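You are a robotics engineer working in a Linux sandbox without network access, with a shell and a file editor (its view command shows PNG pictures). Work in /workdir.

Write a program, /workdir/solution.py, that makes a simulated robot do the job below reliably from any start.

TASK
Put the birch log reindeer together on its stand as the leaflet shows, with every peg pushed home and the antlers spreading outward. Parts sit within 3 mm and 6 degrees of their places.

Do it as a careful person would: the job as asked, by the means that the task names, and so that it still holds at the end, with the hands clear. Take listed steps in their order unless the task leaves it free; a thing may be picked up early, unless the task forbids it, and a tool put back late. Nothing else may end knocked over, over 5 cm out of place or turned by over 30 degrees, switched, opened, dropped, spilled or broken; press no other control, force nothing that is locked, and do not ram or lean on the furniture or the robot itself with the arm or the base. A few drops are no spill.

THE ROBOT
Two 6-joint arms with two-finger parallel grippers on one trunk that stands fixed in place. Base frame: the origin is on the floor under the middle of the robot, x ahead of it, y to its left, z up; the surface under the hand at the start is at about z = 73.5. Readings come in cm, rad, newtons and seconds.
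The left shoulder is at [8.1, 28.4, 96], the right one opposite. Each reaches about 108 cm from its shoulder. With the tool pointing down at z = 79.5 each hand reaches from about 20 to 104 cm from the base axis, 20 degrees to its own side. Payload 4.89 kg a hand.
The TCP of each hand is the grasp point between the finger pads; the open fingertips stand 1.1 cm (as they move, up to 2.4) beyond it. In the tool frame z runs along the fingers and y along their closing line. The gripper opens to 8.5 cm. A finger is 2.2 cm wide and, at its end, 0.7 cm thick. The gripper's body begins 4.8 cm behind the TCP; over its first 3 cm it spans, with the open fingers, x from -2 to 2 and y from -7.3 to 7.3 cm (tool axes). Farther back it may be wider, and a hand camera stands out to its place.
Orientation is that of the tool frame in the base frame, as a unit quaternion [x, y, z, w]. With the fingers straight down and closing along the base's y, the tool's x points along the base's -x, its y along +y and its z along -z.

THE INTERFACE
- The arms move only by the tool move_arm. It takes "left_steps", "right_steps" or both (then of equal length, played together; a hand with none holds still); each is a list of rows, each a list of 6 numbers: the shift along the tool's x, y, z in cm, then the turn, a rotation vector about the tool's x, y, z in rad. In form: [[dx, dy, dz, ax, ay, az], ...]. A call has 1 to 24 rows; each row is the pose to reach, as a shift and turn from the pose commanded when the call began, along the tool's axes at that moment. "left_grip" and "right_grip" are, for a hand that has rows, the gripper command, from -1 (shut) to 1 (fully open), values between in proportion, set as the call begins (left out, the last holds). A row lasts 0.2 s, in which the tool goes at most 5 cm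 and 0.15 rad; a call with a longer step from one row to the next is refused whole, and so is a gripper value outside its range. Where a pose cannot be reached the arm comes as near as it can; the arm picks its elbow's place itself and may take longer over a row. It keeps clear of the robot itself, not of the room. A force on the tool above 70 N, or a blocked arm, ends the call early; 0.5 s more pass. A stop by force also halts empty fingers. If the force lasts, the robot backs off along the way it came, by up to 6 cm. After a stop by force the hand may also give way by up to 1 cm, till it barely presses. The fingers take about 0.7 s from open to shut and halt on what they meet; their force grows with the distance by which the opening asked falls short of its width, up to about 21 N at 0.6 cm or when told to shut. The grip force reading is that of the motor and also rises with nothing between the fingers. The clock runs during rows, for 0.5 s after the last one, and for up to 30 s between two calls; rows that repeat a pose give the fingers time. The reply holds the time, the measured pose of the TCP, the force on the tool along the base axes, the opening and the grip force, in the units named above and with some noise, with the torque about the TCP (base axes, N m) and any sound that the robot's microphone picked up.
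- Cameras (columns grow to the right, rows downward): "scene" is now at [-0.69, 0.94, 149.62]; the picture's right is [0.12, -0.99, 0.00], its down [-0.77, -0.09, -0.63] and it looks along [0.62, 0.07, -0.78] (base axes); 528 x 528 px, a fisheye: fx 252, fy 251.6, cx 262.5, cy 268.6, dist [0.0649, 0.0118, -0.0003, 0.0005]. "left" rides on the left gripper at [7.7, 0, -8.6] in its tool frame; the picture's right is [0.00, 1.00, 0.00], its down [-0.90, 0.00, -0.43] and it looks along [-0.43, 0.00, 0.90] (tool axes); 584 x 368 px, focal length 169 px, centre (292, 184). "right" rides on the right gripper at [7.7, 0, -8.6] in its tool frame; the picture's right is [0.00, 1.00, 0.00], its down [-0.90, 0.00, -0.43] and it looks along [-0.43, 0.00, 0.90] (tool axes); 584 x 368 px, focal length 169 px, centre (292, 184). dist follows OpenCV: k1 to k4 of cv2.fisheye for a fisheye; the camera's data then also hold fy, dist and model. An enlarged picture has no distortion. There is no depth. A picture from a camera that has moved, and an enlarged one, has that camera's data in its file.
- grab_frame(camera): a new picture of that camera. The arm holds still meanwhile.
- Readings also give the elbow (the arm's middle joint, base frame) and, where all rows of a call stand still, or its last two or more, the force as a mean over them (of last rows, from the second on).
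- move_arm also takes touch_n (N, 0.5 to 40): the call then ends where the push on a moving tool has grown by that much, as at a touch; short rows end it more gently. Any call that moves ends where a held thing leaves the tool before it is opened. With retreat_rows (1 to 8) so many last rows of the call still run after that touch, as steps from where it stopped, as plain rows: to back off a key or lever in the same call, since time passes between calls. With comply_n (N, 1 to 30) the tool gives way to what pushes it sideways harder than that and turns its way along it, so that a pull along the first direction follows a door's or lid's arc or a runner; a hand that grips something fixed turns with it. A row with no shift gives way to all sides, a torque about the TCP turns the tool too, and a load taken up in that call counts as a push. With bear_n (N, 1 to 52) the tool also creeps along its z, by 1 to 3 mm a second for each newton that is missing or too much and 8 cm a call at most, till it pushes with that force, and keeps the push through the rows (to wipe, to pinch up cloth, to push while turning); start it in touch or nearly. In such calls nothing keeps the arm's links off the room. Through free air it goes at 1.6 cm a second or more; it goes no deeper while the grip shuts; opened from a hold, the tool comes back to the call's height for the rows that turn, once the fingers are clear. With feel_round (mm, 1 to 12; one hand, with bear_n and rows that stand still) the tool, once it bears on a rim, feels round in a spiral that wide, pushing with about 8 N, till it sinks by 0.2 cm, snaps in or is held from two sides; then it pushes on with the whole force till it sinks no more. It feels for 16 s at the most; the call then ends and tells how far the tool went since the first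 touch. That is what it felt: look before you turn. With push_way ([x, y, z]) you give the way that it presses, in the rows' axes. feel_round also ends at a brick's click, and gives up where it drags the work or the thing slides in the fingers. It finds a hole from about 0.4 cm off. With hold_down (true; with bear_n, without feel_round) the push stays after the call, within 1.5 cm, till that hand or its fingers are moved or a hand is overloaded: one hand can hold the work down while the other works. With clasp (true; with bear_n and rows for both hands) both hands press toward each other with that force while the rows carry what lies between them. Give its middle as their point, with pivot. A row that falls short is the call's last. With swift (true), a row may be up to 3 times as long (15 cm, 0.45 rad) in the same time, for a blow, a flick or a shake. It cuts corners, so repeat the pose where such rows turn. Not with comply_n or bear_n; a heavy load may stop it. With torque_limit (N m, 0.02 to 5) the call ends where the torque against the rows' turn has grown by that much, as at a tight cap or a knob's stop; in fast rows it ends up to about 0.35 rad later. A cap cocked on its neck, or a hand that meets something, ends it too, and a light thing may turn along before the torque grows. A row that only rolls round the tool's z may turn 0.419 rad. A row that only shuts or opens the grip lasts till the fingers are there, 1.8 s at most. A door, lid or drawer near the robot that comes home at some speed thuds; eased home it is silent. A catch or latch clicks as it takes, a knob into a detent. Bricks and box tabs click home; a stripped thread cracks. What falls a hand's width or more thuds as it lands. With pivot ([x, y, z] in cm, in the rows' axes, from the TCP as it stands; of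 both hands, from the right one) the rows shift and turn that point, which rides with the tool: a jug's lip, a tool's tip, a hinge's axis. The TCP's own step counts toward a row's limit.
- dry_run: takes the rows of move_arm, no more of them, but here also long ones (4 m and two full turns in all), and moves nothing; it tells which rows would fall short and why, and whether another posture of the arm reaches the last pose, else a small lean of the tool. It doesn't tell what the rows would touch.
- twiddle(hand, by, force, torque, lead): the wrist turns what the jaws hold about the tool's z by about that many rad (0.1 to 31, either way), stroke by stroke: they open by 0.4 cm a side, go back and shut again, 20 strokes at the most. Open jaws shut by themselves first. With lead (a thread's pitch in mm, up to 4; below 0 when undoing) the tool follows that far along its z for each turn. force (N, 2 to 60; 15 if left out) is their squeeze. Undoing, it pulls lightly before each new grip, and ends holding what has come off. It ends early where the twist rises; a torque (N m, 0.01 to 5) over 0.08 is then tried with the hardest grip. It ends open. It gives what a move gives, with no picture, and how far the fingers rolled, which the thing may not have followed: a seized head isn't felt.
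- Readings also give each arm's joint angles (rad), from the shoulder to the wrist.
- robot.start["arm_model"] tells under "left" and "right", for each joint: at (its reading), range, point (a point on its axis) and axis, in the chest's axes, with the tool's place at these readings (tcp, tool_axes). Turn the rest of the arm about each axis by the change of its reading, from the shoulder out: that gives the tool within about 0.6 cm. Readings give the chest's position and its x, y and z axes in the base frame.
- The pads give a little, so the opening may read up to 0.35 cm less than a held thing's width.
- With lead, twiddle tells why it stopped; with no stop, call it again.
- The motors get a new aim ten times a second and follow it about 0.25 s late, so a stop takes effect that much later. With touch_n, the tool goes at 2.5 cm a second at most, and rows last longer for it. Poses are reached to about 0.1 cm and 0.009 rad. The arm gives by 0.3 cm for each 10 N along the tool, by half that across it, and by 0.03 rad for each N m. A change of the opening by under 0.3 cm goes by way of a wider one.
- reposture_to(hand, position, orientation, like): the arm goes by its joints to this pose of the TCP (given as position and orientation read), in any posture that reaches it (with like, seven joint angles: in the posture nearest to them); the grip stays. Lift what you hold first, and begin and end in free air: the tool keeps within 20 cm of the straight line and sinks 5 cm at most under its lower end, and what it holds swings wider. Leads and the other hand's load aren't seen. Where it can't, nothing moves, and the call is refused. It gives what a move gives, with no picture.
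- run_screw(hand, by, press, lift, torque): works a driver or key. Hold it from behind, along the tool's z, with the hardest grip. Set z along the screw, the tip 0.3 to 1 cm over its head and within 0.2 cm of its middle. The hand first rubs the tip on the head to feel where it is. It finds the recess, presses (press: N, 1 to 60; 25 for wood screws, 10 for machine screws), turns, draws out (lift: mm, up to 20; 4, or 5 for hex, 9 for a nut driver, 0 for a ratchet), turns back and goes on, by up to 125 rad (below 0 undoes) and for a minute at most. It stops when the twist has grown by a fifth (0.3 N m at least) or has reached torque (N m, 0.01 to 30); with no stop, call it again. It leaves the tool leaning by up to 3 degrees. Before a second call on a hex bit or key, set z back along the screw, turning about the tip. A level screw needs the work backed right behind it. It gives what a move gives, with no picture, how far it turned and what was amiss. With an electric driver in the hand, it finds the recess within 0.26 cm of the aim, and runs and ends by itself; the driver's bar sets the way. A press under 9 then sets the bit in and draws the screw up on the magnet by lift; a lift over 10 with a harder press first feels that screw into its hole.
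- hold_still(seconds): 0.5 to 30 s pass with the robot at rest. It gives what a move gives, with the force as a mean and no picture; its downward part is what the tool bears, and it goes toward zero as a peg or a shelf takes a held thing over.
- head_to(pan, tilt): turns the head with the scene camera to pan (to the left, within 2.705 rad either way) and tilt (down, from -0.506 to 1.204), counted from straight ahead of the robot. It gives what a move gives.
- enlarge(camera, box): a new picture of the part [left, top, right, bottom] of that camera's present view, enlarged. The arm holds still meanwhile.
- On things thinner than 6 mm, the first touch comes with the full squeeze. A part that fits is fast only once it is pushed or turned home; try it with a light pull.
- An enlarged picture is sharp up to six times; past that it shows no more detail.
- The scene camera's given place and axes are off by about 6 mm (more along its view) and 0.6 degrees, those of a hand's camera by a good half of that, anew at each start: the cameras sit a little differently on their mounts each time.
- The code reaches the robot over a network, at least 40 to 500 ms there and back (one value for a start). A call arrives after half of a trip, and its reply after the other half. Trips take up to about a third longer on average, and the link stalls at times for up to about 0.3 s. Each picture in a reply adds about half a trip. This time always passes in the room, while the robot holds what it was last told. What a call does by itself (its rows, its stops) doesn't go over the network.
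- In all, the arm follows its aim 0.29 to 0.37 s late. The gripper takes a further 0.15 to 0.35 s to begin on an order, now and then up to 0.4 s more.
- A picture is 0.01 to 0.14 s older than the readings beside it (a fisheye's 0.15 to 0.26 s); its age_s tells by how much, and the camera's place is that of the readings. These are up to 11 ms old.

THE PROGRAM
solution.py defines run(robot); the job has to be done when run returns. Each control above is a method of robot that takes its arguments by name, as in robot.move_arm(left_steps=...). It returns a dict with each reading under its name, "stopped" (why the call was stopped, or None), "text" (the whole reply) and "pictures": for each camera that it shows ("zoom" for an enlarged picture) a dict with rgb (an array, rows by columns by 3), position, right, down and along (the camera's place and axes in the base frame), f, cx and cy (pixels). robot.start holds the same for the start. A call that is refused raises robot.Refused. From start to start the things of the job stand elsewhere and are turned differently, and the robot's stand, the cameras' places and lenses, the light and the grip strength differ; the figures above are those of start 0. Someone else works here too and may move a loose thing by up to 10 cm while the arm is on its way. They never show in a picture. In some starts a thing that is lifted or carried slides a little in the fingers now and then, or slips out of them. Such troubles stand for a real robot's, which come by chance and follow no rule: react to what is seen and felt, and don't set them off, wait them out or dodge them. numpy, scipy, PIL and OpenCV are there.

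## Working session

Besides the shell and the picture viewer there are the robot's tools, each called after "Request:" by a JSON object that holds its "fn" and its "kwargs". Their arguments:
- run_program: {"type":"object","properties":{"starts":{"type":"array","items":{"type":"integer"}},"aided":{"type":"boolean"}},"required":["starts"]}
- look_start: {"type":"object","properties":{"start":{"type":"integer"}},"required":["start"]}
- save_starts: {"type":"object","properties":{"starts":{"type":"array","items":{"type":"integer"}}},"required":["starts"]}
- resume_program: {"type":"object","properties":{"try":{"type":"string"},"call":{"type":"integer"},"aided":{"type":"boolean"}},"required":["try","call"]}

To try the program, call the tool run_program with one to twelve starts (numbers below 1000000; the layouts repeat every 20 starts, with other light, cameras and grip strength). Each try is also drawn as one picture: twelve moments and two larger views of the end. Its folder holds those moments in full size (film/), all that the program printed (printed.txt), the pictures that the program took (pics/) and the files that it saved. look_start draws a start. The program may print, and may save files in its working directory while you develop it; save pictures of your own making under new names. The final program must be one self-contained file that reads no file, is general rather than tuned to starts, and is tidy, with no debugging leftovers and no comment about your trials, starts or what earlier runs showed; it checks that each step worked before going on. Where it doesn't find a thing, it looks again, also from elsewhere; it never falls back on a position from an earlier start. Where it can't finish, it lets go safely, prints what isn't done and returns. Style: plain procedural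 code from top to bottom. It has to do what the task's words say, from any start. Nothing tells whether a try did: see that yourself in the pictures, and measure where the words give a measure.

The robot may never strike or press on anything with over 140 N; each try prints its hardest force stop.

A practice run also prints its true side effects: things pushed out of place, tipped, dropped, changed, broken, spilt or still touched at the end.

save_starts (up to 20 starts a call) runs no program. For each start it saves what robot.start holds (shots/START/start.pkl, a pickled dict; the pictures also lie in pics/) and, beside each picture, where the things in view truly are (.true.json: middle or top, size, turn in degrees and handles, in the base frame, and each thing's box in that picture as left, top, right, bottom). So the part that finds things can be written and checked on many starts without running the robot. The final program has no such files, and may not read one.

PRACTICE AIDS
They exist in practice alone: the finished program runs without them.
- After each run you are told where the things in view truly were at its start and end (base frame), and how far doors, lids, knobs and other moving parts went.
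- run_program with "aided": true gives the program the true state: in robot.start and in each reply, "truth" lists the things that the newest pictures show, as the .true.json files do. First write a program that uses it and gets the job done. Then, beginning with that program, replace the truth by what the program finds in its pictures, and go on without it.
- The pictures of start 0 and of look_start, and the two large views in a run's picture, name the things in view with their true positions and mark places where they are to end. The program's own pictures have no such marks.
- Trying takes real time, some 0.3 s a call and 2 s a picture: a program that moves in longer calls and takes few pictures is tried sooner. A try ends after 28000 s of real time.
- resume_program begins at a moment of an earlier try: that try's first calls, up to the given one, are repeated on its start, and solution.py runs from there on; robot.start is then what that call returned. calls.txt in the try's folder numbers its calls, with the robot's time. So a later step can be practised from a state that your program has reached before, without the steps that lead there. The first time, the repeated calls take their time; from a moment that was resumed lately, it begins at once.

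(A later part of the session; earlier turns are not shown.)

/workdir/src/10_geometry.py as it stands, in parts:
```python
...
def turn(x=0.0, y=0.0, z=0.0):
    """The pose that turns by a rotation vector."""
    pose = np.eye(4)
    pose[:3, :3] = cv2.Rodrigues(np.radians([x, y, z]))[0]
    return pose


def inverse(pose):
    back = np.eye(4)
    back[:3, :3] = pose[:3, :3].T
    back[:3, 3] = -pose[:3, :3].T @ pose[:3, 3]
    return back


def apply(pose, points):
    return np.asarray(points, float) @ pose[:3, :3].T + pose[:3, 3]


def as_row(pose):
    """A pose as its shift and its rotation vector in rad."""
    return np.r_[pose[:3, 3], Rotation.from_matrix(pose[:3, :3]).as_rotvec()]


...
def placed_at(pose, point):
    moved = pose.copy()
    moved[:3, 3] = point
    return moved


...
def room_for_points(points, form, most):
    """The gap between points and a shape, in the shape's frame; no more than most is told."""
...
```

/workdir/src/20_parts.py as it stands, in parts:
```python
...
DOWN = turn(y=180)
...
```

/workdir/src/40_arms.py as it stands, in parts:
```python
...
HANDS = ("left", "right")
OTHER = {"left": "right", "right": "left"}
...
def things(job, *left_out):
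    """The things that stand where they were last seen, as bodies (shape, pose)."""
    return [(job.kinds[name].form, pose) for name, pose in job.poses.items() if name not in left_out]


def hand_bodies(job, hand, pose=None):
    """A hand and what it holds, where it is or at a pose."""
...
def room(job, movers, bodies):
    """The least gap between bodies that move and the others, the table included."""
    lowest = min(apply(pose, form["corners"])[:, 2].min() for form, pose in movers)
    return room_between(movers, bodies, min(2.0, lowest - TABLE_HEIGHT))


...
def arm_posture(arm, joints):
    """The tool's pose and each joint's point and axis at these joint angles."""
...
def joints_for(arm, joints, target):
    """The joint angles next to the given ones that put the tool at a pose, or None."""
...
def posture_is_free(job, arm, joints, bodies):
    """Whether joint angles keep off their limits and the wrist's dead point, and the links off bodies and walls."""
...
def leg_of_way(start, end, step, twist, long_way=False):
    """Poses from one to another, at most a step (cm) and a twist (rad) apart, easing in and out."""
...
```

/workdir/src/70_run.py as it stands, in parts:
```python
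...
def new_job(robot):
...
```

```bash
cd /workdir; cat src/70_run.py; cat debug_tail.py
```

```text
# ---------------------------------------------------------------- the job

MOST_SETBACKS = 8


def new_job(robot):
    sorts = kit()
    steps = {name: SimpleNamespace(sort=sort, host=host, seat=seat, home=home)
             for name, sort, host, seat, home in leaflet_steps()}
    return SimpleNamespace(robot=robot, reading=robot.start, settled=None, steps=steps, poses={}, mounted=[], held=None,
                          shaken=False,
                          kinds={**sorts, **{name: sorts[step.sort] for name, step in steps.items()}}, grippers={},
                          arms={hand: read_arm(robot.start, hand) for hand in HANDS}, head=None, head_error=np.eye(4),
                          mounts={hand: shift(*CAMERA_PLACE) @ CAMERA_AXES for hand in HANDS})


def survey(job):
    """Finds all things on the board and calibrates the hand cameras."""
    for hand in HANDS:
        slide(job, hand, placed_at(tool_pose(job, hand), [*tool_pose(job, hand)[:2, 3], 110]), 3.0)
        park(job, hand)
    find_fixtures(job)
    calibrate(job)
    measure_fixtures(job)
    job.poses.update({name: home_of(job, name) for name, step in job.steps.items() if step.home is not None})
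    for name in ("body", "head", "neck"):
        for pose in seek_with(job, name, "scene", 4)[:1]:
            job.poses[name] = pose


def mount(job, name):
    """Takes a part, pushes it into its place and checks that it stays there."""
    pick(job, name, seat_of(job, name))
    job.shaken = True
    push_home(job, lambda: seat_of(job, name), job.steps[name].host)
    let_go(job)
    if not sits_right(job, name):
        raise Trouble(f"the {name} does not sit right")
    job.mounted.append(name)
    job.shaken = len(job.mounted) == len(job.steps)


def inspect(job):
    """Looks the reindeer over from the top down. A part that carries one which is home is home too."""
    borne = set()
    for name in reversed(list(job.mounted)):
        if name not in borne:
            seat = seat_of(job, name)
            watch(job, "left", seat, [(job.kinds[name].form, seat)], [])
            watch(job, "right", seat, [(job.kinds[name].form, seat)], [], (tool_pose(job, "left") @ job.mounts["left"])[:3, 3])
            if not sits_right(job, name):
                print(f"The {name} is no longer home.")
                job.mounted.remove(name)
                continue
        borne.update([other for other in job.steps if job.steps[other].sort == "leg"] if name == "body" else [job.steps[name].host])
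    job.shaken = False


def assemble(job):
    """Mounts the parts in the leaflet's order, and looks the work over after a setback and at the end."""
    setbacks = 0
    while job.shaken or len(job.mounted) < len(job.steps):
        try:
            if job.shaken:
                inspect(job)
            else:
                mount(job, next(name for name in job.steps if name not in job.mounted))
        except Trouble as trouble:
            setbacks += 1
            print(f"Setback: {trouble}.")
            if job.held:
                put_back(job)
            if setbacks == MOST_SETBACKS:
                raise Trouble("there have been too many setbacks") from trouble


def run(robot):
    job = new_job(robot)
    try:
        survey(job)
        assemble(job)
    except Trouble as trouble:
        print(f"Stopping: {trouble}.")
    for hand in HANDS:
        try:
            park(job, hand)
        except Trouble as trouble:
            print(f"Not parked: {trouble}.")
    missing = [name for name in job.steps if name not in job.mounted]
    print("Not done: " + ", ".join(missing) + "." if missing else "The reindeer is complete.")


# ======== development only
import pickle as _pk, time as _tm, traceback as _tb
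np.set_printoptions(precision=2, suppress=True, linewidth=200)
_D = dict(job=None, log=open("log.txt", "w"), n=0, views=[], fits=[], t0=_tm.time(), calls=0)
def _log(*a):
    j = _D["job"]
    print("%6.1f %5.0f #%d" % (j.reading["t"] if j else 0, _tm.time() - _D["t0"], _D["calls"]), *a, file=_D["log"], flush=True)
def _p(T):
    if T is None: return None
    r = as_row(T); return np.r_[r[:3], np.degrees(r[3:])]
def _tp(T): return _p(placed_at(T @ inverse(DOWN), T[:3, 3]))
def _wrap(name, before=None, after=None):
    f = globals()[name]
    def g(*a, **k):
        if before: before(*a, **k)
        try: r = f(*a, **k)
        except Trouble as e:
            if not hasattr(e, "told"): _log("  !!", name, e)
            e.told = 1; raise
        if after: after(r, *a, **k)
        return r
    globals()[name] = g
def _after_call(r, job, control, **k):
    _D["calls"] += 1
    if control == "move_arm":
        h = "left" if "left_steps" in k else "right"
        _log("   move", h, len(k[h + "_steps"]), {x: k[x] for x in k if "steps" not in x}, _tp(tool_pose(job, h)), "F", r[h + "_force"], "w", r[h + "_gripper_width"], "STOP " + str(r["stopped"]) if r["stopped"] else "", [l for l in r["text"].split("\n") if "sound" in l or "heard" in l or "short" in l] or "")
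    if control == "dry_run" and "fall short" in r["text"]: _log("   dry", r["text"][:260].replace("\n", " "))
    if "truth" in r: _D["truth"] = r["truth"]
def _after_picture(v, job, camera, points=None):
    v["id"] = len(_D["views"])
    _D["views"].append(dict({k: x for k, x in v.items() if k not in ("image", "hiders")}, cam=camera, jpg=cv2.imencode(".jpg", v["image"].clip(0, 255).astype(np.uint8), [cv2.IMWRITE_JPEG_QUALITY, 97])[1],
        hands=[(opening(job, h), tool_pose(job, h)) for h in HANDS], poses=dict(job.poses), truth=_D.pop("truth", None)))
    _log("   pic", v["id"], camera, "f", round(v["f"]))
def _name(form): return next((n for n, k in _D["job"].kinds.items() if k.form is form), "hole")
def _after_fit(r, form, guess, views, spread, slack=0.3):
    if _D.get("inner"): return
    _note(r, form, guess, views)
def _note(r, form, guess, views):
    n = _name(form)
    if n == "hole": return
    _D["fits"].append(dict(name=n, pose=r[0], guess=guess, score=r[1], views=[(v["id"], v["carrier"]) for v in views]))
    _log("   fit%d" % (len(_D["fits"]) - 1), n, [v["id"] for v in views], "%.2f" % r[1], _p(views[0]["carrier"] @ r[0]), "d", np.r_[change_between(guess, r[0])[:3], np.degrees(change_between(guess, r[0])[3:])])
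def _after_best(r, form, guesses, views, *a):
    _D["inner"] = False; _note(r, form, guesses[0], views)
def _before_rec(*a): _D["inner"] = True
def _after_rec(r, job, name, view, point):
    _D["inner"] = False
    if r[0] is None: _log("   rec none", name, view["id"], point)
    else: _note(r, job.kinds[name].form, placed_at(r[0], point), [view])
_wrap("recognise", before=_before_rec, after=_after_rec)
def _save(job, name):
    st = {k: getattr(job, k) for k in vars(job) if k not in ("robot", "reading", "settled", "kinds", "grippers", "steps")}
    st["cams"] = {c: dict(p, rgb=np.zeros(p["rgb"].shape[:2] + (0,), np.uint8)) for c, p in job.robot.start["pictures"].items()}
    _pk.dump(st, open("state_%d.pkl" % _D["calls"], "wb"))
_wrap("mount", before=_save)
def _tr(name):
    return [(t["centre"], t["yaw"], t["tilt"]) for t in (_D["views"][-1]["truth"] or []) if name in t["name"]]
_wrap("new_job", after=lambda r, robot: _D.update(job=r))
_wrap("call", after=_after_call)
_wrap("picture", after=_after_picture)
_wrap("fit", after=_after_fit)
_wrap("best_fit", before=lambda *a: _D.update(inner=True), after=_after_best)
_wrap("least_squares", after=lambda r, *a, **k: _log("calib", r.x * np.r_[[1, 1, 1, 57, 57, 57] * 2, 1, 1, 1, 57], "rms", r.fun[:-12].std().round(2), np.abs(r.fun[:-12]).reshape(-1, 8).max(1)))
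for _n in ("mount", "pick", "push_home", "let_go", "seek", "seek_with", "watch", "park", "look_down_on", "close_in_on", "set_down", "put_back", "inspect"):
    if _n in globals(): _wrap(_n, before=(lambda n: lambda job, *a, **k: _log(n, *[x for x in a if isinstance(x, str)]))(_n))
_wrap("sits_right", after=lambda r, job, name: name in job.poses and _log("sits", name, r, _p(inverse(seat_of(job, name)) @ job.poses[name]), "plan", _p(inverse(planned_pose(job, name)) @ job.poses[name])))
_run = run
def run(robot):
    if "_STATE" in globals():
        def resumed(job):
            st = _pk.loads(__import__("base64").b64decode(_STATE)); _D["calls"] = _CALL
            class R:
                start = dict(robot.start, pictures=st.pop("cams"))
                def __getattr__(s, k): return getattr(robot, k)
            vars(job).update(st); job.robot = R(); job.reading = robot.hold_still(seconds=0.5)
        globals().update(survey=resumed, read_arm=lambda *a: None)
    try: _run(robot)
    except Exception: _tb.print_exc()
    finally:
        _log("end"); _pk.dump(dict(views=_D["views"], fits=_D["fits"]), open("dbg.pkl", "wb"))
```

View /workdir/start0/pics/000_scene.png

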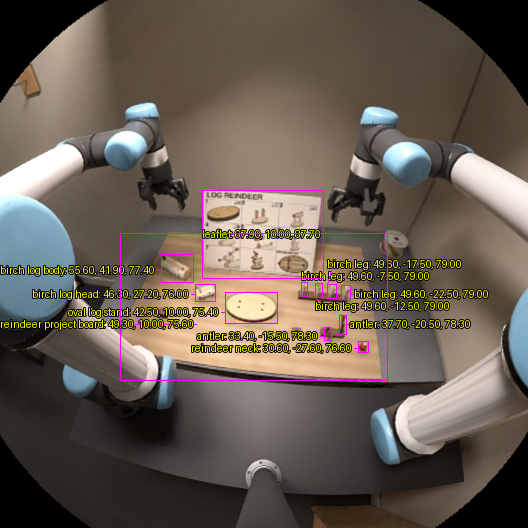

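```bash
cd /workdir; ls runs | tr '\n' ' '; echo; ./sm 022; cat see.py; nproc; free -g; ls runs/022_start3 runs/022_start3/film
```

```text
002_start0 003_start0 004_start0 005_start0 006_start0 007_start0 008_start0 008_start1 008_start2 008_start3 008_start4 008_start5 008_start6 008_start7 008_start8 008_start9 009_start0 009_start5 010_start0 010_start5 011_start0 011_start5 012_start0 013_start5 014_start5 015_start5 016_start5 017_start0 018_start0 019_start5 020_start5 021_start0 021_start1 021_start2 021_start3 021_start4 021_start6 022_start10 022_start2 022_start3 022_start4 022_start6 022_start7 022_start8 022_start9 
022_start10 10 ok
 872.7 1351 #479 !! watch the left hand finds no place to watch from
 872.7 1354 #479 !! watch the left hand finds no place to watch from
 872.7 1357 #479 !! watch the left hand finds no place to watch from
 872.7 1359 #479 !! watch the left hand finds no place to watch from
 872.7 1362 #479 !! watch the left hand finds no place to watch from
 872.7 1364 #479 !! watch the left hand finds no place to watch from
 872.7 1367 #479 !! watch the left hand finds no place to watch from
 872.7 1369 #479 !! watch the left hand finds no place to watch from
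 872.7 1369 #479 !! park there is no free way for the left hand
 901.0 1389 #481 end
022_start2 8 ok
 219.5 398 #138 !! pick the leg 2 has left the fingers
 220.7 400 #140 !! look_down_on the right hand did not get to its place: stopped in row 1 (right hand): the held thing left the tool; the commanded pose is now the measur
 496.1 832 #327 !! push_home the body has left the fingers
 560.6 968 #369 !! pick the left hand has no way to take the body
 582.7 1007 #372 !! pick the left hand has no way to take the body
 604.0 1045 #375 !! pick the left hand has no way to take the body
 624.9 1082 #378 !! pick the left hand has no way to take the body
 646.2 1118 #381 !! pick the left hand has no way to take the body
 669.1 1133 #383 end
022_start3 15 ok
 730.6 1217 #489 sits nose False [-0.12 0.23 -0.08 0.09 -0.27 0.58]
 730.6 1217 #489 !! mount the nose does not sit right
 758.0 1247 #504 sits first antler False [0.01 0. 0.05 -3.54 4.56 1.68]
 939.8 1530 #624 end
022_start4 14 ok
 526.5 901 #344 !! push_home the neck is not where it was
 806.8 1378 #545 end
022_start6 13 ok
 770.7 1287 #512 end
022_start7 10 ok
 700.5 1168 #459 !! watch the left hand finds no place to watch from
 700.5 1170 #459 !! watch the left hand finds no place to watch from
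 700.5 1173 #459 !! watch the left hand finds no place to watch from
 700.5 1174 #459 !! watch the left hand finds no place to watch from
 700.5 1177 #459 !! watch the left hand finds no place to watch from
 700.5 1179 #459 !! watch the left hand finds no place to watch from
 700.5 1181 #459 !! watch the left hand finds no place to watch from
 700.5 1184 #459 !! watch the left hand finds no place to watch from
 700.5 1184 #459 !! park there is no free way for the left hand
 724.1 1198 #461 end
022_start8 13 ok
 813.7 1321 #508 end
022_start9 14 ok
 727.9 1494 #514 !! push_home the head does not go in
1012.8 1937 #703 end
# see.py run_dir "fit ids" [scale]   |  see.py run_dir v "view ids"
exec(open('/workdir/dev2.py').read())
D=pickle.load(open(f'/workdir/runs/{sys.argv[1]}/dbg.pkl','rb'))
class J: grippers={}
K=kit(); ST={s[0]:s[1] for s in leaflet_steps()}
def form(n): return K[ST.get(n,n)].form
def view(i,carrier=np.eye(4),name=None):
    v=dict(D['views'][i]); v['image']=cv2.imdecode(v['jpg'],1).astype(np.float32); v['carrier']=carrier
    v['hiders']=[(gripper_shape(J,w),T) for w,T in v['hands']]+[(form(n),T) for n,T in v['poses'].items() if name and ST.get(n,n)!=name]
    return v
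if __name__=='__main__' and len(sys.argv)>2:
    ims=[]
    if sys.argv[2]=='v':
        for i in eval(sys.argv[3]): ims.append(draw(view(i),[],float(sys.argv[4]) if len(sys.argv)>4 else .7,False,str(i)))
    else:
        for k in eval(sys.argv[2]):
            f=D['fits'][k]
            for i,c in f['views']: ims.append(draw(view(i,c,f['name']),[(K[f['name']].form,f['pose'])],float(sys.argv[3]) if len(sys.argv)>3 else 1,True,'f%d v%d %.2f'%(k,i,f['score'])))
    sheet(ims)
2
               total        used        free      shared  buff/cache   available
Mem:               3           0           3           0           0           3
Swap:              0           0           0
runs/022_start3:
calls.txt
dbg.pkl
film
film.png
log.txt
pics
printed.txt
solution.py
state_120.pkl
state_162.pkl
state_199.pkl
state_248.pkl
state_286.pkl
state_321.pkl
state_358.pkl
state_393.pkl
state_430.pkl
state_504.pkl
state_543.pkl
state_80.pkl

runs/022_start3/film:
00_0s.png
01_42s.png
02_80s.png
03_120s.png
04_171s.png
05_242s.png
06_302s.png
07_417s.png
08_577s.png
09_712s.png
10_835s.png
11_940s.png
```

```bash
cd /workdir; tail -45 runs/022_start7/log.txt | grep -v ' pic ' | sed 's/  */ /g' | cut -c1-190; cat dev2.py; grep -n "^45[5-9]" runs/022_start7/calls.txt | cut -c1-300
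```

```text
 689.4 1142 #450 fit138 head [114, 115] 0.81 [ 42.52 14.81 88.9 -1.07 -1.42 -88.74] d [-0.02 -0.01 0.02 -1.53 -0.47 1.36]
 692.5 1148 #451 move left 6 {'touch_n': 2.0} [ 42.29 19.34 92.01 1.27 1.02 -88.86] F [-0.1, -0.1, 0.6] w 1.77 
 693.6 1155 #454 fit139 head [116, 117] 0.81 [ 42.46 14.77 88.91 0.01 -0.17 -87.24] d [-0.06 -0.04 0.01 1.48 0.15 1.51]
 693.6 1155 #454 let_go
 696.1 1159 #455 move left 1 {'left_grip': -0.19999999999999996} [ 42.3 19.34 92.01 1.27 1.02 -88.86] F [0.0, 0.2, 0.4] w 3.34 
 699.4 1162 #456 move left 9 {'touch_n': 5} [ 42.28 19.21 97.56 1.14 0.89 -88.86] F [0.2, -0.2, 0.2] w 3.34 
 700.5 1165 #459 fit140 head [118, 119] 0.76 [ 42.5 14.77 88.89 -0. 0.2 -86.79] d [ 0.04 0. -0.02 0.22 0.25 0.44]
 700.5 1166 #459 fit141 nose [118, 119] 0.61 [ 42.31 17.87 90.31 -68.5 -69.2 -69.25] d [-0.01 0.01 -0.05 -0. -0. 0. ]
 700.5 1166 #459 fit142 nose [118, 119] 0.61 [ 42.31 17.87 90.31 -68.5 -69.2 -69.25] d [-0.01 0.01 -0.05 -0. -0. 0. ]
 700.5 1166 #459 sits nose True [-0.05 -0.01 0.01 0. -0. -0. ] plan [-0.11 -0.1 0.1 0. -0. -0. ]
 700.5 1166 #459 inspect
 700.5 1166 #459 watch left
 700.5 1168 #459 !! watch the left hand finds no place to watch from
 700.5 1168 #459 inspect
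 700.5 1168 #459 watch left
 700.5 1170 #459 !! watch the left hand finds no place to watch from
 700.5 1170 #459 inspect
 700.5 1170 #459 watch left
 700.5 1173 #459 !! watch the left hand finds no place to watch from
 700.5 1173 #459 inspect
 700.5 1173 #459 watch left
 700.5 1174 #459 !! watch the left hand finds no place to watch from
 700.5 1174 #459 inspect
 700.5 1174 #459 watch left
 700.5 1177 #459 !! watch the left hand finds no place to watch from
 700.5 1177 #459 inspect
 700.5 1177 #459 watch left
 700.5 1179 #459 !! watch the left hand finds no place to watch from
 700.5 1179 #459 inspect
 700.5 1179 #459 watch left
 700.5 1181 #459 !! watch the left hand finds no place to watch from
 700.5 1181 #459 inspect
 700.5 1181 #459 watch left
 700.5 1184 #459 !! watch the left hand finds no place to watch from
 700.5 1184 #459 park left
 700.5 1184 #459 !! park there is no free way for the left hand
 700.5 1184 #459 park right
 724.1 1198 #461 move right 18 {} [ 46.03 -32.02 109.16 0. 0.11 -0.23] F [-0.8, -0.3, -0.3] w 2.19 
 724.1 1198 #461 end
import glob,pickle,sys,time,json
for f in sorted(glob.glob('/workdir/src/*.py')): exec(compile(open(f).read(),f,'exec'))
np.set_printoptions(precision=3,suppress=True,linewidth=170)
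from PIL import Image, ImageDraw
def draw(view,items,scale=1.5,crop=True,text=''):
    im=np.clip(view['image'],0,255); allp=[]
    im=(255*(im/255)**0.7).astype(np.uint8)
    im=cv2.resize(im,None,fx=scale,fy=scale,interpolation=cv2.INTER_CUBIC)
    for form,pose in items:
        T=view['carrier']@pose; p,_,_=outline(form,T,view)
        if not len(p): continue
        uv=(project(view,apply(T,p))+.5)*scale-.5; allp.append(uv)
        for u in uv: cv2.rectangle(im,(int(round(u[0])),int(round(u[1]))),(int(round(u[0]))+(scale>1.6),int(round(u[1]))+(scale>1.6)),(0,255,255),-1)
    if crop and allp:
        a=np.vstack(allp); l,t=np.maximum(a.min(0)-30,0).astype(int); r,b=(a.max(0)+30).astype(int); im=im[t:b,l:r].copy()
    if text: cv2.putText(im,text,(2,12),0,.42,(255,255,0))
    return im
def sheet(ims,out='/workdir/pics/a.png',W=1700):
    x=y=h=0; pos=[]
    for im in ims:
        if x+im.shape[1]>W and x: x=0;y+=h;h=0
        pos.append((x,y)); x+=im.shape[1]+2; h=max(h,im.shape[0]+2)
    M=np.zeros((y+h,max(p[0]+i.shape[1] for p,i in zip(pos,ims)),3),np.uint8)
    for (x,y),im in zip(pos,ims): M[y:y+im.shape[0],x:x+im.shape[1]]=im
    Image.fromarray(M).save(out)
def rawview(s):
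    T=shift(*s['position']); T[:3,:3]=Rotation.from_matrix(np.c_[s['right'],s['down'],s['along']]).as_matrix()
    return dict(image=cv2.GaussianBlur(s['rgb'].astype(np.float32),(0,0),.9),pose=T,f=s['f'],centre=np.array([s['cx'],s['cy']])-.5,size=np.array(s['rgb'].shape[1::-1]),hiders=[],carrier=np.eye(4))
def truth(n):
    T={}
    for c in ('scene','left','right'):
        for t in json.load(open(f'/workdir/shots/{n%20}/pics/000_{c}.true.json'))['things']: T[t['name'].split()[-1]]=t
    return T
455:455 696.1 s move_arm
456:456 699.4 s move_arm
457:457 700.5 s hold_still
458:458 700.7 s enlarge
459:459 700.9 s enlarge
```

View /workdir/runs/022_start7/film.png

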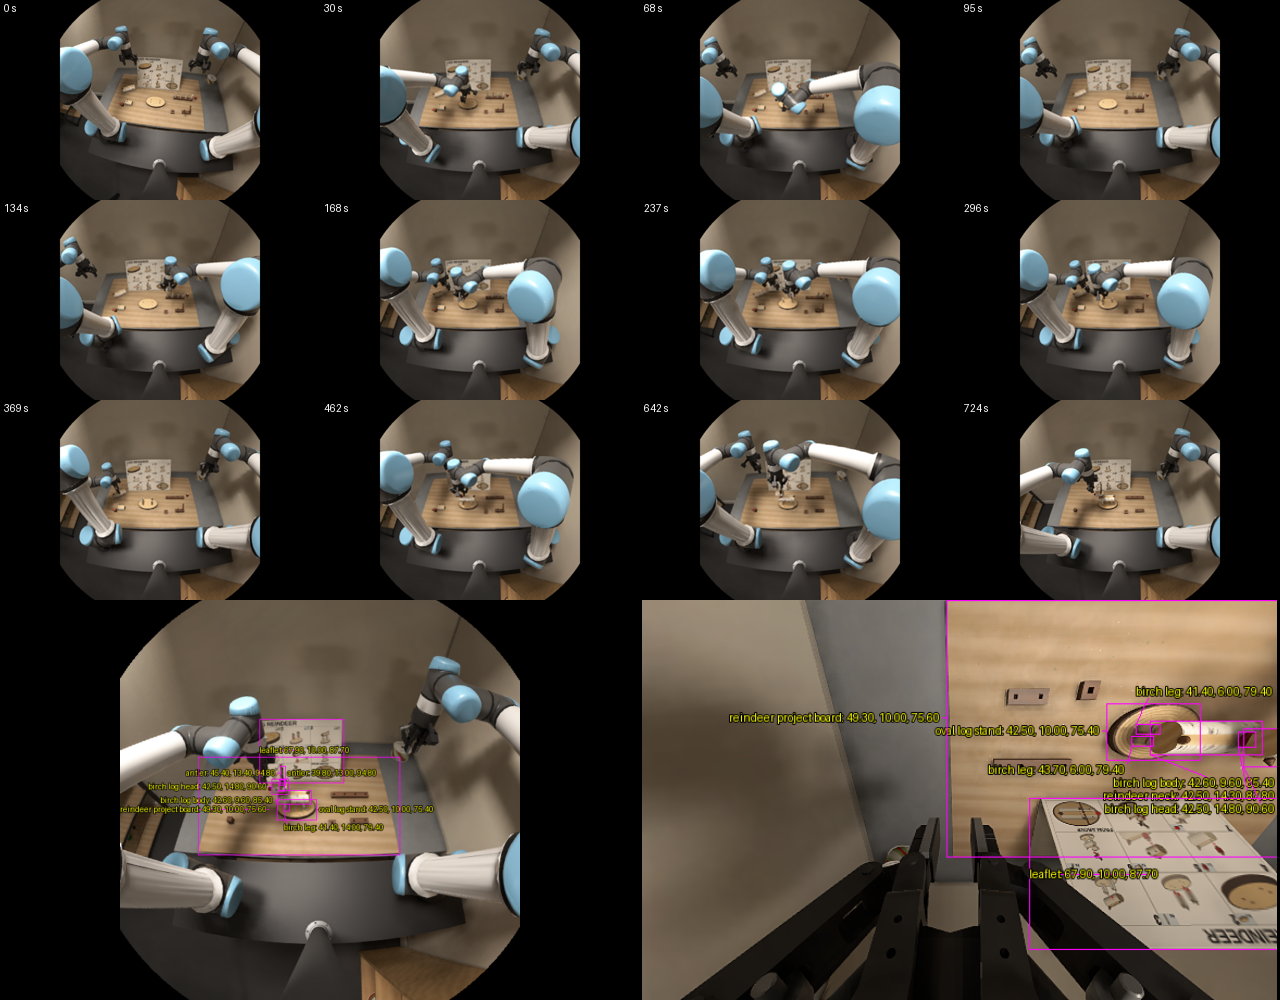

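```bash
cd /workdir; cat > off.py <<'E'
exec(open('/workdir/dev2.py').read())
class FakeRobot:
    class Refused(Exception): pass
    def dry_run(s,**k): return dict(text='ok')
def fromtp(v):
    return placed_at(turn(*v[3:])@DOWN,v[:3])
def set_hand(job,hand,T,w=None,via=None):
    arm=job.arms[hand]; j=np.array(job.reading.get(hand+'_joint angles',arm.at))
    a=arm_posture(arm,j)[0]
    for p in leg_of_way(a,T,3,.2):
        k=joints_for(arm,j,p)
        if k is not None: j=k
    job.reading[hand+'_joint angles']=j; job.reading[hand+'_position']=T[:3,3]; job.reading[hand+'_orientation']=Rotation.from_matrix(T[:3,:3]).as_quat()
    if w is not None: job.reading[hand+'_gripper_width']=w
def load(run,call_):
    st=pickle.load(open(f'/workdir/runs/{run}/state_{call_}.pkl','rb'))
    r=FakeRobot(); r.start=dict(pictures=st.pop('cams'))
    global read_arm
    ra=read_arm; read_arm=lambda *a:None
    job=new_job(r); read_arm=ra
    vars(job).update(st); job.reading={}
    for h in HANDS: set_hand(job,h,arm_posture(job.arms[h],job.arms[h].at)[0],8.5)
    return job
E
ls runs/022_start7 | grep state | tr '\n' ' '; grep "move right" runs/022_start7/log.txt | tail -3 | cut -c1-150
cat > t12.py <<'E'
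exec(open('/workdir/off.py').read())
import glob
c=max(int(f.split('_')[-1][:-4]) for f in glob.glob('/workdir/runs/022_start7/state_*'))
job=load('022_start7',c)
D=pickle.load(open('/workdir/runs/022_start7/dbg.pkl','rb')); v=D['views'][-1]
job.poses=dict(v['poses'])
for h,(w,T) in zip(HANDS,v['hands']): set_hand(job,h,T,w); print(h,as_row(T),job.reading[h+'_joint angles'])
for hand in HANDS:
  arm=job.arms[hand]; j=job.reading[hand+'_joint angles']
  print(hand,posture_is_free(job,arm,j,things(job)),posture_is_free(job,arm,j,hand_bodies(job,OTHER[hand])), room(job,hand_bodies(job,hand),things(job)),room(job,hand_bodies(job,hand),hand_bodies(job,OTHER[hand])))
  _,points,axes=arm_posture(arm,j); print(points, arm.limits)
  corners = [points[3], points[4], points[5], points[5] + axes[5] * ((points[6] - points[5]) @ axes[5])]
  links = np.vstack([np.linspace(a, b, 6) for a, b in zip(corners, corners[1:])])
  f,p=hand_bodies(job,OTHER[hand])[0]
  print(room_for_points(apply(inverse(p),links),f,12))
E
python t12.py
```

```text
state_127.pkl state_162.pkl state_200.pkl state_238.pkl state_272.pkl state_306.pkl state_343.pkl state_380.pkl state_417.pkl state_82.pkl  645.8  1087 #419    move right 16 {} [ 45.95 -32.04 108.88   0.23   0.23   0.34] F [0.2, -0.1, -1.0] w 2.19  
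 676.7  1119 #438    move right 18 {} [ 24.31  13.23  95.36   0.12  -0.12 -60.41] F [-0.3, -0.6, 0.7] w 2.19  
 724.1  1198 #461    move right 18 {} [ 46.03 -32.02 109.16   0.     0.11  -0.23] F [-0.8, -0.3, -0.3] w 2.19  
left [42.27  19.22  97.54  -2.188 -2.232 -0.031] [ 0.257 -0.108  0.     2.113  2.     1.596 -1.293]
right [24.34  13.2   95.36   1.577  2.717  0.003] [1.018 0.272 0.    1.758 2.032 1.571 2.069]
left True False 2.0 2.0
[[  5.99   41.99   96.   ]
 [  2.479  28.643  96.   ]
 [  2.479  28.643  96.   ]
 [  1.365  42.481 138.249]
 [ 35.772  33.425 121.777]
 [ 32.537  21.147 121.777]
 [ 42.227  18.857 111.746]] [[-2.967  2.967]
 [-1.658  1.955]
 [ 0.     0.   ]
 [ 0.035  2.862]
 [-1.152  4.765]
 [-2.967  2.967]
 [-3.054  3.054]]
6.5472690653129275
right True True 2.0 2.0
[[  5.99  -42.01   96.   ]
 [ -5.752 -34.753  96.   ]
 [ -5.752 -34.753  96.   ]
 [ 11.403 -31.906 136.928]
 [ 29.862  -2.019 119.547]
 [ 19.066   4.656 119.547]
 [ 24.322  13.177 109.56 ]] [[-2.967  2.967]
 [-1.658  1.955]
 [ 0.     0.   ]
 [ 0.035  2.862]
 [-1.152  4.765]
 [-2.967  2.967]
 [-3.054  3.054]]
12
```

```bash
cd /workdir; cat > t13.py <<'E'
import pickle,glob,sys,numpy as np
np.set_printoptions(precision=2,suppress=True,linewidth=200)
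for r in sorted(glob.glob('runs/022*'))+['runs/021_start0','runs/021_start1']:
    D=pickle.load(open(r+'/dbg.pkl','rb'))
    last={}
    for v in D['views']:
        for t in v['truth'] or []:
            k=t['name']
            last.setdefault(k,{})
            last[k][tuple(np.round(np.array(t['centre'])[:2]/1.5))if k in('birch leg','antler') else 0]=t
    s=np.array([t for k in last if 'stand' in k for t in last[k].values()][0]['centre'])
    print(r,s,' | '.join(f"{k.split()[-1]} {np.array(t['centre'])-[s[0],s[1],0]} {t['yaw']} {t['tilt']}" for k in last for t in last[k].values() if t['centre'][2]>84 and 'leaf' not in k and abs(t['centre'][0]-s[0])<4 and t['centre'][2]<95.2))
print(t)
E
python t13.py; ./fl 022_start3 455 492
```

```text
runs/022_start10 [42.5 10.  75.4] body [ 0.  -0.3 85.4] -90.0 0 | neck [ 0.   4.3 87.8] 89.0 0 | head [ 0.   4.8 90.6] -93.0 0 | antler [ 2.8  3.  94.8] -93.0 4 | antler [-2.6  3.2 94.9] 90.0 0 | antler [-2.9  3.4 94.8] 87.0 4 | nose [ 0.2  8.  90.3] 160.0 94
runs/022_start2 [47.5 -5.  75.4] 
runs/022_start3 [47.6 -5.  75.4] body [-0.1 -0.4 85.4] -90.0 0 | neck [-0.1  4.2 87.8] -90.0 0 | head [-0.1  4.7 90.6] -90.0 0 | antler [ 2.8  3.1 94.8] -90.0 4 | antler [-2.9  3.  94.8] 90.0 4 | antler [ 2.6  3.1 94.9] -89.0 1 | nose [-0.1  7.9 90.3] -5.0 94
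runs/022_start4 [42.5  5.  75.4] body [ 0.1 -0.3 85.4] -91.0 0 | neck [ 0.1  4.3 87.8] 180.0 0 | head [ 0.1  4.8 90.6] -88.0 0 | antler [ 3.   3.3 94.8] -88.0 4 | antler [-2.7  3.1 94.8] 92.0 4 | antler [-2.7  3.3 94.8] 89.0 4 | nose [-0.1  8.  90.3] 144.0 93
runs/022_start6 [42.6  5.  75.4] body [ 0.  -0.5 85.4] -90.0 0 | neck [ 0.   4.2 87.8] 1.0 0 | head [ 0.   4.7 90.6] -89.0 0 | antler [ 2.8  3.1 94.8] -89.0 4 | antler [-2.8  3.  94.8] 91.0 4 | antler [-2.9  2.9 94.8] 91.0 4 | nose [-0.1  7.9 90.3] 155.0 94
runs/022_start7 [42.5 10.  75.4] body [ 0.1 -0.4 85.4] -90.0 0 | neck [ 0.   4.3 87.8] 3.0 0 | head [ 0.   4.8 90.6] -87.0 0 | antler [ 2.9  3.4 94.8] -87.0 4 | antler [-2.7  3.  94.8] 93.0 4 | antler [-2.8  3.3 94.8] 92.0 5 | nose [-0.2  8.  90.3] 163.0 94
runs/022_start8 [42.6  5.  75.4] body [ 0.  -0.4 85.4] -90.0 0 | neck [ 0.   4.3 87.8] 179.0 0 | head [ 0.   4.8 90.6] -90.0 0 | antler [ 2.8  3.2 94.8] -90.0 4 | antler [ 2.8  3.3 94.8] -88.0 4 | antler [-2.7  3.2 94.9] 90.0 0 | antler [-2.9  3.3 94.8] 90.0 5 | antler [-2.9  3.2 94.8] 90.0 4 | nose [-0.1  8.  90.3] 160.0 94
runs/022_start9 [42.6  0.  75.4] body [-0.1 -0.4 85.4] -90.0 0 | neck [-0.1  4.3 87.8] 90.0 0 | head [-0.1  4.8 90.6] -89.0 0 | antler [ 2.7  3.2 94.8] -89.0 4 | antler [-2.8  3.2 94.9] 91.0 0 | antler [-2.9  3.2 94.8] 91.0 4 | nose [-0.1  8.  90.3] 159.0 94
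runs/021_start0 [42.6 10.  75.4] body [ 0.  -0.4 85.4] -90.0 0 | neck [ 0.   4.2 87.8] 90.0 0 | head [ 0.   4.7 90.6] -90.0 0 | antler [ 2.8  3.1 94.8] -90.0 4 | antler [-2.8  3.2 94.8] 90.0 4 | antler [-2.9  3.1 94.8] 90.0 4 | nose [ 0.   7.9 90.3] 161.0 94
runs/021_start1 [42.6  0.  75.4] body [-0.1 -0.5 85.4] -90.0 0 | neck [-0.1  4.2 87.8] -180.0 0 | head [ 0.   4.7 90.6] -93.0 0 | antler [ 2.7  2.9 94.8] -93.0 4 | antler [-2.6  3.1 94.9] 90.0 0 | antler [-3.   3.3 94.8] 87.0 4 | nose [ 0.1  7.9 90.3] 15.0 94
{'name': 'leaflet', 'centre': [67.9, 0.0, 87.7], 'size': [42.0, 19.3, 26.5], 'yaw': -90.0, 'tilt': 0, 'foot_top_z': [74.4, 100.9]}
#455 move left 1 {} [47.67 6.93 92.2 5.08 4.95 -88.6] w 1.76 
#458 fit149 nose [110, 111] 0.71 [47.67 5.7 90.45 -68.92 -68.6 -69.36] d [0.02 0 0 0.38 0.44 0.37]
#458 fit150 head [110, 111] 0.76 [47.61 -0.15 88.94 -0.4 -0.07 -89.68] d [-0.02 0 0.01 -0.09 -0.08 0.12]
#461 move left 6 {'touch_n': 2.0} [47.58 5.29 92.1 4.57 4.44 -88.13] w 1.76 
#464 fit151 nose [112, 113] 0.78 [47.61 4.05 90.38 -69.48 -69.56 -68.] d [0.01 0 -0.02 0.4 -0.73 -0.18]
#464 fit152 head [112, 113] 0.55 [47.64 -0.18 88.94 0.8 1.14 -88.21] d [0.03 -0.02 0.01 1.54 0.03 1.47]
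#464 fit153 head [112, 113] 0.55 [47.64 -0.18 88.94 0.86 1.29 -88.] d [0.03 -0.03 0 1.68 0.07 1.68]
#465 move left 5 {} [47.45 6.82 92.12 4.57 4.44 -88.13] w 1.76 
#468 fit154 nose [114, 115] 0.70 [47.47 5.59 90.4 -69.58 -69.24 -67.64] d [0.02 0 -0.01 0.43 0.08 -0.03]
#468 fit155 head [114, 115] 0.73 [47.66 -0.34 88.9 -0.34 0.14 -90.37] d [0.02 -0.16 -0.04 -1.37 0.08 -2.15]
#473 move left 7 {'touch_n': 2.0} [47.6 5.01 92.09 6.22 4.31 -88.43] w 1.76 
#476 fit156 nose [116, 117] 0.79 [47.66 3.79 90.33 -69.28 -68.97 -68.64] d [-0.03 0 0.02 0.55 -0.31 0.13]
#476 fit157 head [116, 117] 0.52 [47.71 -0.24 88.93 1.07 1.96 -85.8] d [0.05 0.1 0.03 2.09 0.26 4.55]
#476 fit158 head [116, 117] 0.52 [47.71 -0.24 88.93 1.08 1.94 -85.79] d [0.05 0.1 0.03 2.09 0.25 4.56]
#477 move left 5 {'touch_n': 2.0} [47.41 4.51 92.08 6.22 4.31 -88.43] w 1.76 
#480 fit159 head [118, 119] 0.40 [47.55 -0.15 88.96 0.3 0.69 -84.52] d [-0.16 0.09 0.03 -1.29 -0.39 1.29]
#480 fit160 head [118, 119] 0.41 [47.57 -0.17 88.95 0.71 1.13 -83.82] d [-0.14 0.07 0.02 -0.74 -0.36 1.98]
#481 move left 5 {'touch_n': 2.0} [47.55 3.98 92.07 6.22 4.31 -88.43] w 1.76 
#484 fit161 head [120, 121] 0.46 [47.6 -0.04 89.12 -0.78 1.09 -88.19] d [0.05 0.12 0.16 -0.49 0.94 -3.66]
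#484 fit162 head [120, 121] 0.50 [47.57 0.05 89.14 -1.29 0.33 -89.15] d [0.01 0.2 0.18 -1.3 0.75 -4.62]
#484 let_go
#485 move left 1 {'left_grip': -0.43529411764705883} [47.55 3.97 92.07 6.22 4.31 -88.43] w 2.41 ['heard: thud']
#486 move left 9 {'touch_n': 5} [47.35 3.39 97.54 6.22 4.31 -88.43] w 2.41 
#489 fit163 head [122, 123] 0.54 [47.51 -0.08 88.94 0.15 0.32 -87.46] d [-0.06 -0.13 -0.2 0.94 -0.91 1.7]
#489 fit164 head [122, 123] 0.68 [47.54 -0.24 88.93 0.35 0.49 -86.8] d [-0.03 -0.29 -0.21 1.18 -0.93 2.35]
#489 fit165 nose [122, 123] 0.18 [47.37 2.81 90.42 -68.82 -69.22 -69.27] d [0 -0.03 0 0 0 -0.]
#489 fit166 nose [122, 123] 0.18 [47.37 2.81 90.42 -68.82 -69.22 -69.27] d [0 -0.03 0 0 0 -0.]
#489 sits nose False [-0.12 0.23 -0.08 0.09 -0.27 0.58] plan [-0.2 0.11 -0.04 0.09 -0.27 0.58]
#489 !! mount the nose does not sit right
#489 inspect
#489 watch left
#491 move left 9 {} [42.05 17.48 97.09 0.16 -0.16 -160.3] w 2.41 
#491 watch right
```

```bash
cd /workdir; cat > t14.py <<'E'
import pickle,glob,sys,numpy as np
np.set_printoptions(precision=2,suppress=True,linewidth=200)
for r in sys.argv[1:]:
    D=pickle.load(open('runs/'+r+'/dbg.pkl','rb'))
    out=[];prev=None
    for v in D['views']:
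        T={t['name'].split()[-1]:t for t in v['truth'] or []}
        if 'head' in T and T['head']['centre'][2]>89 and T['head']['centre'][2]<91.2:
            h=T['head']; n=T.get('nose'); na=sum(t['name']=='antler' and t['centre'][2]>94 and t['centre'][2]<95.1 for t in v['truth'])
            s=f"{h['centre']} y{h['yaw']:.0f} t{h['tilt']} a{na}"+(f" N{n['centre']} t{n['tilt']}" if n and n['centre'][2]>89 else '')
            if s!=prev and v['cam']=='right': out.append(f"v{v['id']} "+s); prev=s
    print(r);print('\n'.join(out))
E
python t14.py 021_start1 022_start3 022_start10 022_start7| sed 's/, / /g'
```

```text
021_start1
v89 [42.6 4.7 90.6] y-90 t0 a0
v91 [42.6 4.7 90.6] y-91 t0 a0
v97 [42.6 4.7 90.6] y-90 t2 a1
v100 [42.5 4.7 90.6] y-90 t0 a1
v106 [42.6 4.7 90.6] y-90 t1 a2
v109 [42.5 4.7 90.6] y-90 t0 a2
v114 [42.5 4.7 90.6] y-90 t0 a2 N[42.6 11.5 90.6] t94
v116 [42.5 4.7 90.6] y-90 t0 a2 N[42.5 10.7 90.4] t88
v118 [42.5 4.3 90.7] y-90 t2 a2 N[42.6 9.0 90.3] t89
v120 [42.6 3.8 90.8] y-90 t5 a0 N[42.6 8.3 90.3] t89
v122 [42.6 3.3 90.9] y-89 t4 a0 N[42.6 7.9 90.4] t93
v124 [42.6 4.6 90.6] y-90 t0 a2 N[42.6 10.2 90.4] t93
v126 [42.6 4.6 90.6] y-90 t0 a2 N[42.6 10.6 90.5] t89
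v128 [42.6 4.8 90.6] y-90 t0 a2 N[42.5 8.9 90.4] t89
v130 [42.6 4.8 90.6] y-90 t0 a2 N[42.6 8.5 90.4] t89
v132 [42.5 4.6 90.6] y-91 t0 a2 N[42.6 8.0 90.4] t89
v134 [42.5 4.7 90.6] y-90 t0 a2 N[42.6 10.6 90.3] t89
v136 [42.5 4.7 90.6] y-90 t0 a2 N[42.5 8.9 90.4] t88
v138 [42.5 4.7 90.6] y-90 t0 a2 N[42.5 8.4 90.4] t88
v140 [42.5 4.3 90.7] y-91 t0 a2 N[42.5 7.7 90.5] t89
v142 [42.6 4.7 90.6] y-93 t0 a2 N[42.7 7.9 90.3] t94
022_start3
v84 [47.7 -0.2 90.6] y-90 t0 a0
v86 [47.7 -0.1 90.6] y-90 t0 a0
v90 [47.6 -0.1 90.6] y-90 t0 a0
v92 [47.7 -0.1 90.6] y-89 t2 a1
v95 [47.6 -0.1 90.6] y-89 t0 a1
v101 [47.6 -0.1 90.6] y-89 t0 a2
v109 [47.6 -0.1 90.6] y-89 t0 a2 N[47.4 6.8 90.6] t95
v111 [47.6 -0.1 90.6] y-89 t0 a2 N[47.7 5.8 90.4] t88
v113 [47.6 -0.4 90.6] y-90 t0 a2 N[47.6 4.2 90.4] t89
v115 [47.6 -0.3 90.6] y-90 t0 a2 N[47.5 5.7 90.4] t89
v117 [47.6 -0.8 90.7] y-90 t1 a2 N[47.7 3.9 90.3] t88
v119 [47.4 -1.2 90.8] y-90 t4 a0 N[47.5 3.4 90.3] t88
v121 [47.4 -1.7 90.9] y-91 t3 a0 N[47.6 2.9 90.4] t94
v123 [47.5 -0.3 90.6] y-88 t0 a2
v131 [47.5 -0.3 90.6] y-88 t0 a1
v133 [47.5 -0.3 90.6] y-89 t0 a2
v144 [47.5 -0.3 90.6] y-89 t0 a2 N[47.5 6.3 90.7] t90
v146 [47.5 -0.3 90.6] y-89 t0 a2 N[47.4 5.8 90.3] t88
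v148 [47.5 -0.3 90.6] y-89 t0 a2 N[47.4 3.8 90.4] t89
v150 [47.5 -0.3 90.6] y-89 t1 a2 N[47.4 3.5 90.3] t89
v152 [47.5 -0.4 90.6] y-90 t0 a2 N[47.5 2.8 90.4] t89
v154 [47.5 -0.3 90.6] y-90 t0 a2 N[47.5 2.9 90.3] t94
022_start10
v91 [42.6 15.0 90.6] y-90 t0 a0
v93 [42.5 14.9 90.6] y-90 t0 a0
v101 [42.5 14.9 90.6] y-90 t1 a1
v104 [42.5 14.9 90.6] y-90 t0 a1
v110 [42.5 14.9 90.6] y-90 t0 a2
v118 [42.5 14.9 90.6] y-90 t0 a2 N[42.6 21.9 90.5] t90
v120 [42.5 14.9 90.6] y-90 t0 a2 N[42.5 20.8 90.4] t89
v122 [42.5 14.9 90.6] y-89 t1 a2 N[42.4 19.2 90.5] t89
v124 [42.5 14.9 90.6] y-88 t1 a2 N[42.4 18.6 90.5] t89
v126 [42.5 14.7 90.6] y-90 t1 a2 N[42.5 17.9 90.5] t89
v128 [42.5 14.8 90.6] y-93 t0 a2 N[42.7 18.0 90.3] t94
022_start7
v86 [42.6 14.8 90.6] y-90 t1 a0
v88 [42.6 14.8 90.6] y-90 t0 a0
v94 [42.5 14.8 90.6] y-90 t0 a1
v103 [42.6 14.8 90.6] y-90 t0 a2
v111 [42.6 14.8 90.6] y-90 t0 a2 N[42.4 21.5 90.4] t91
v113 [42.6 14.8 90.6] y-90 t0 a2 N[42.5 19.1 90.4] t90
v115 [42.5 14.8 90.6] y-88 t2 a2 N[42.4 18.6 90.3] t90
v117 [42.5 14.8 90.6] y-87 t0 a2 N[42.4 18.0 90.3] t90
v119 [42.5 14.8 90.6] y-87 t0 a2 N[42.3 18.0 90.3] t94
```

```bash
cd /workdir; python see.py 022_start3 v "[110,111,118,119,120,121]" 0.95
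```

```text
(no output)
```

View /workdir/pics/a.png

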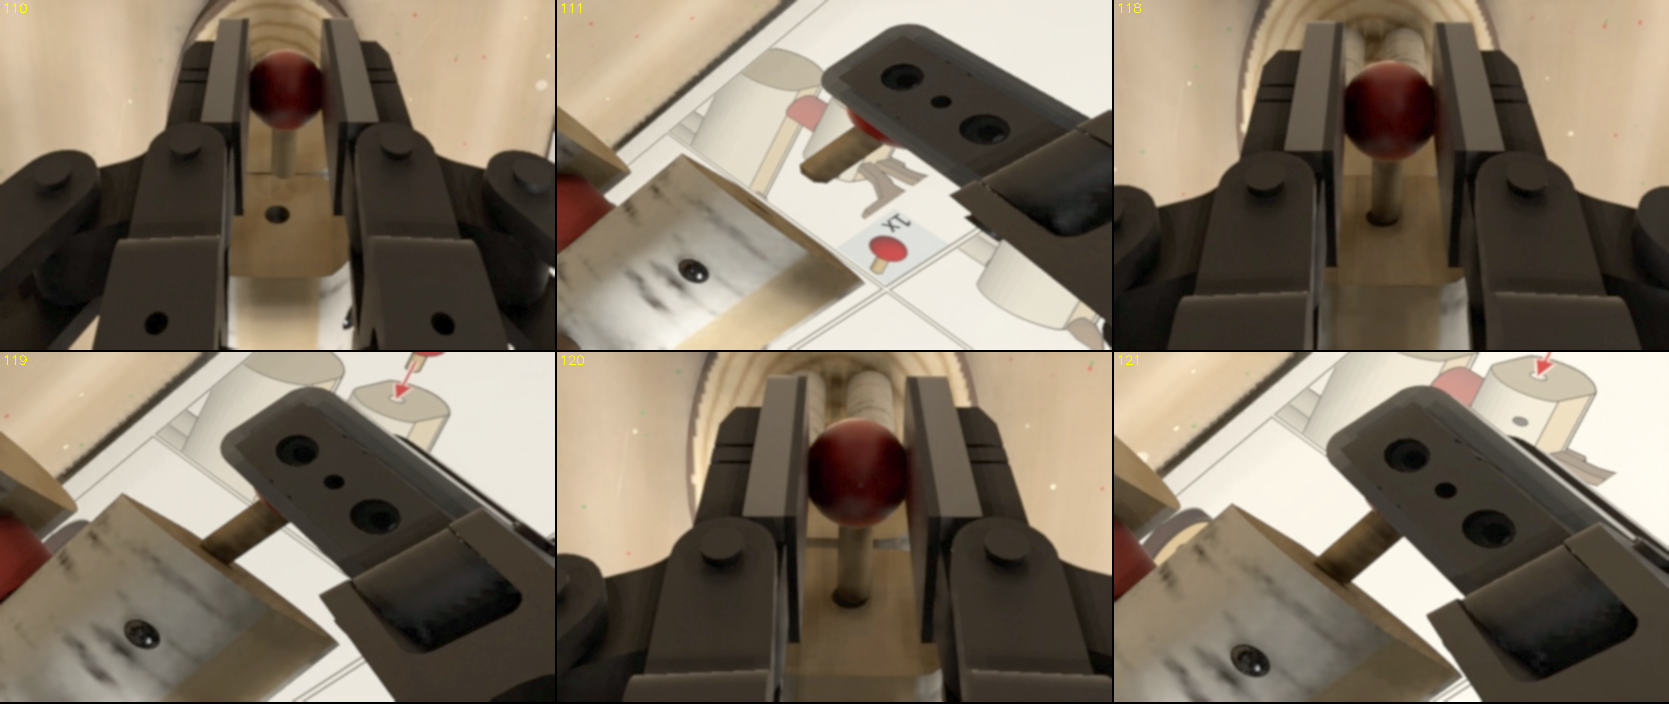

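```bash
cd /workdir; cat > t15.py <<'E'
import pickle,glob,sys,numpy as np
# things that moved on the table without being carried
for r in sorted(sum([glob.glob('runs/'+a+'*') for a in sys.argv[1:]],[])):
    try: D=pickle.load(open(r+'/dbg.pkl','rb'))
    except Exception: continue
    last={}
    for v in D['views']:
        for t in v['truth'] or []:
            k=t['name'].split()[-1]
            if k in('leg','antler'): continue
            c=np.array(t['centre'])
            if k in last and np.linalg.norm(c-last[k][0])>0.5 and abs(c[2]-last[k][0][2])<1.2 and (c[2]<78.5 or k=='leaflet'): print(r,k,'v',last[k][1],v['id'],last[k][0],c,t['yaw'],t['tilt'])
            last[k]=(c,v['id'])
E
python t15.py 021 022; ./fl 022_start2 130 141; ./fl 022_start2 318 330
```

```text
runs/022_start2 body v 77 78 [40.6 37.  77.4] [43.1  5.9 76.4] 176.0 126
runs/022_start8 body v 5 6 [35.5 25.  77.4] [38.4 20.6 77.4] -64.0 0
#130 move right 2 {} [54.57 -27.55 87.05 -0.11 0.11 0.23] w 3.85 
#132 fit41 leg [36] 0.69 [54.54 -27.49 75.99 -0.05 -0.1 -90.11] d [-0.01 0.01 0 0 0 -0.01]
#132 fit42 leg [34, 36] 0.69 [54.53 -27.49 76.04 0.07 -0.24 -90.64] d [-0.01 0 0.04 -0.01 -0.17 -0.53]
#133 move right 8 {'touch_n': 5} [54.35 -27.48 82.13 -0.11 -0.34 -0.8] w 3.85 
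#135 fit43 leg [37] 0.78 [54.5 -27.48 76.04 0.07 -0.24 -90.63] d [-0.03 0.01 0 0 0 0.]
#135 fit44 leg [34, 37] 0.72 [54.55 -27.48 75.97 0 -0.11 -90.94] d [0.01 0.01 -0.07 0.03 0.13 -0.3]
#136 move right 1 {'right_grip': -1.0} [54.35 -27.48 82.14 -0.11 -0.34 -0.8] w 1.62 
#137 move right 8 {'touch_n': 10} [54.53 -27.5 84.52 -0.11 -0.34 -0.8] w 1.62 
#138 move right 3 {'touch_n': 10} [54.45 -27.56 86.47 -0.11 -0.34 -0.8] w 0.01 
#138 !! pick the leg 2 has left the fingers
#138 mount leg 2
#138 pick leg 2
#138 close_in_on leg 2
#138 look_down_on right
#140 move right 7 {} [54.45 -27.56 86.48 -0.11 -0.34 -0.8] w 0.01 STOP 1 the held thing left t
#140 !! look_down_on the right hand did not get to its place: stopped in row 1 (right hand): the held thing left the tool; the commanded pose is now t
#140 mount leg 2
#140 pick leg 2
#140 close_in_on leg 2
#140 look_down_on right
#318 move left 11 {} [40.3 36.71 82.35 -0.28 0.14 -127.69] w 7.61 
#320 fit90 body [76] 0.73 [40.38 36.73 74.39 0 0 52.04] d [0 0.01 0 0 0 0.05]
#320 fit91 body [75, 76] 0.79 [40.43 36.69 74.38 -1.09 -0.6 52.02] d [0.06 -0.04 -0.01 -0.69 -0.98 0.02]
#321 move left 8 {'touch_n': 5} [40.45 36.6 77.15 0.85 -1.14 -128.04] w 7.61 
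#323 fit92 body [77] 0.82 [40.43 36.68 74.38 -1.09 -0.6 51.98] d [0 0 0 0 0 -0.04]
#323 fit93 body [75, 77] 0.81 [40.44 36.68 74.38 -1.14 -0.61 52.] d [0 -0.01 0 -0.05 -0.03 -0.02]
#324 move left 1 {'left_grip': -1.0} [40.45 36.61 77.18 0.71 -1.28 -128.04] w 5.35 
#325 move left 3 {'touch_n': 10} [40.43 36.72 79.17 0.85 -1.42 -128.04] w 5.35 
#325 push_home stand
#327 move left 20 {} [44.54 11.34 88.41 0.11 -1.26 -3.9] w 0.01 STOP 20 the held thing left t
#327 !! push_home the body has left the fingers
#327 inspect
#327 watch left
#329 move left 6 {} [29.86 7.16 86.21 0 0.23 39.99] w 0.01 
#329 watch right
```

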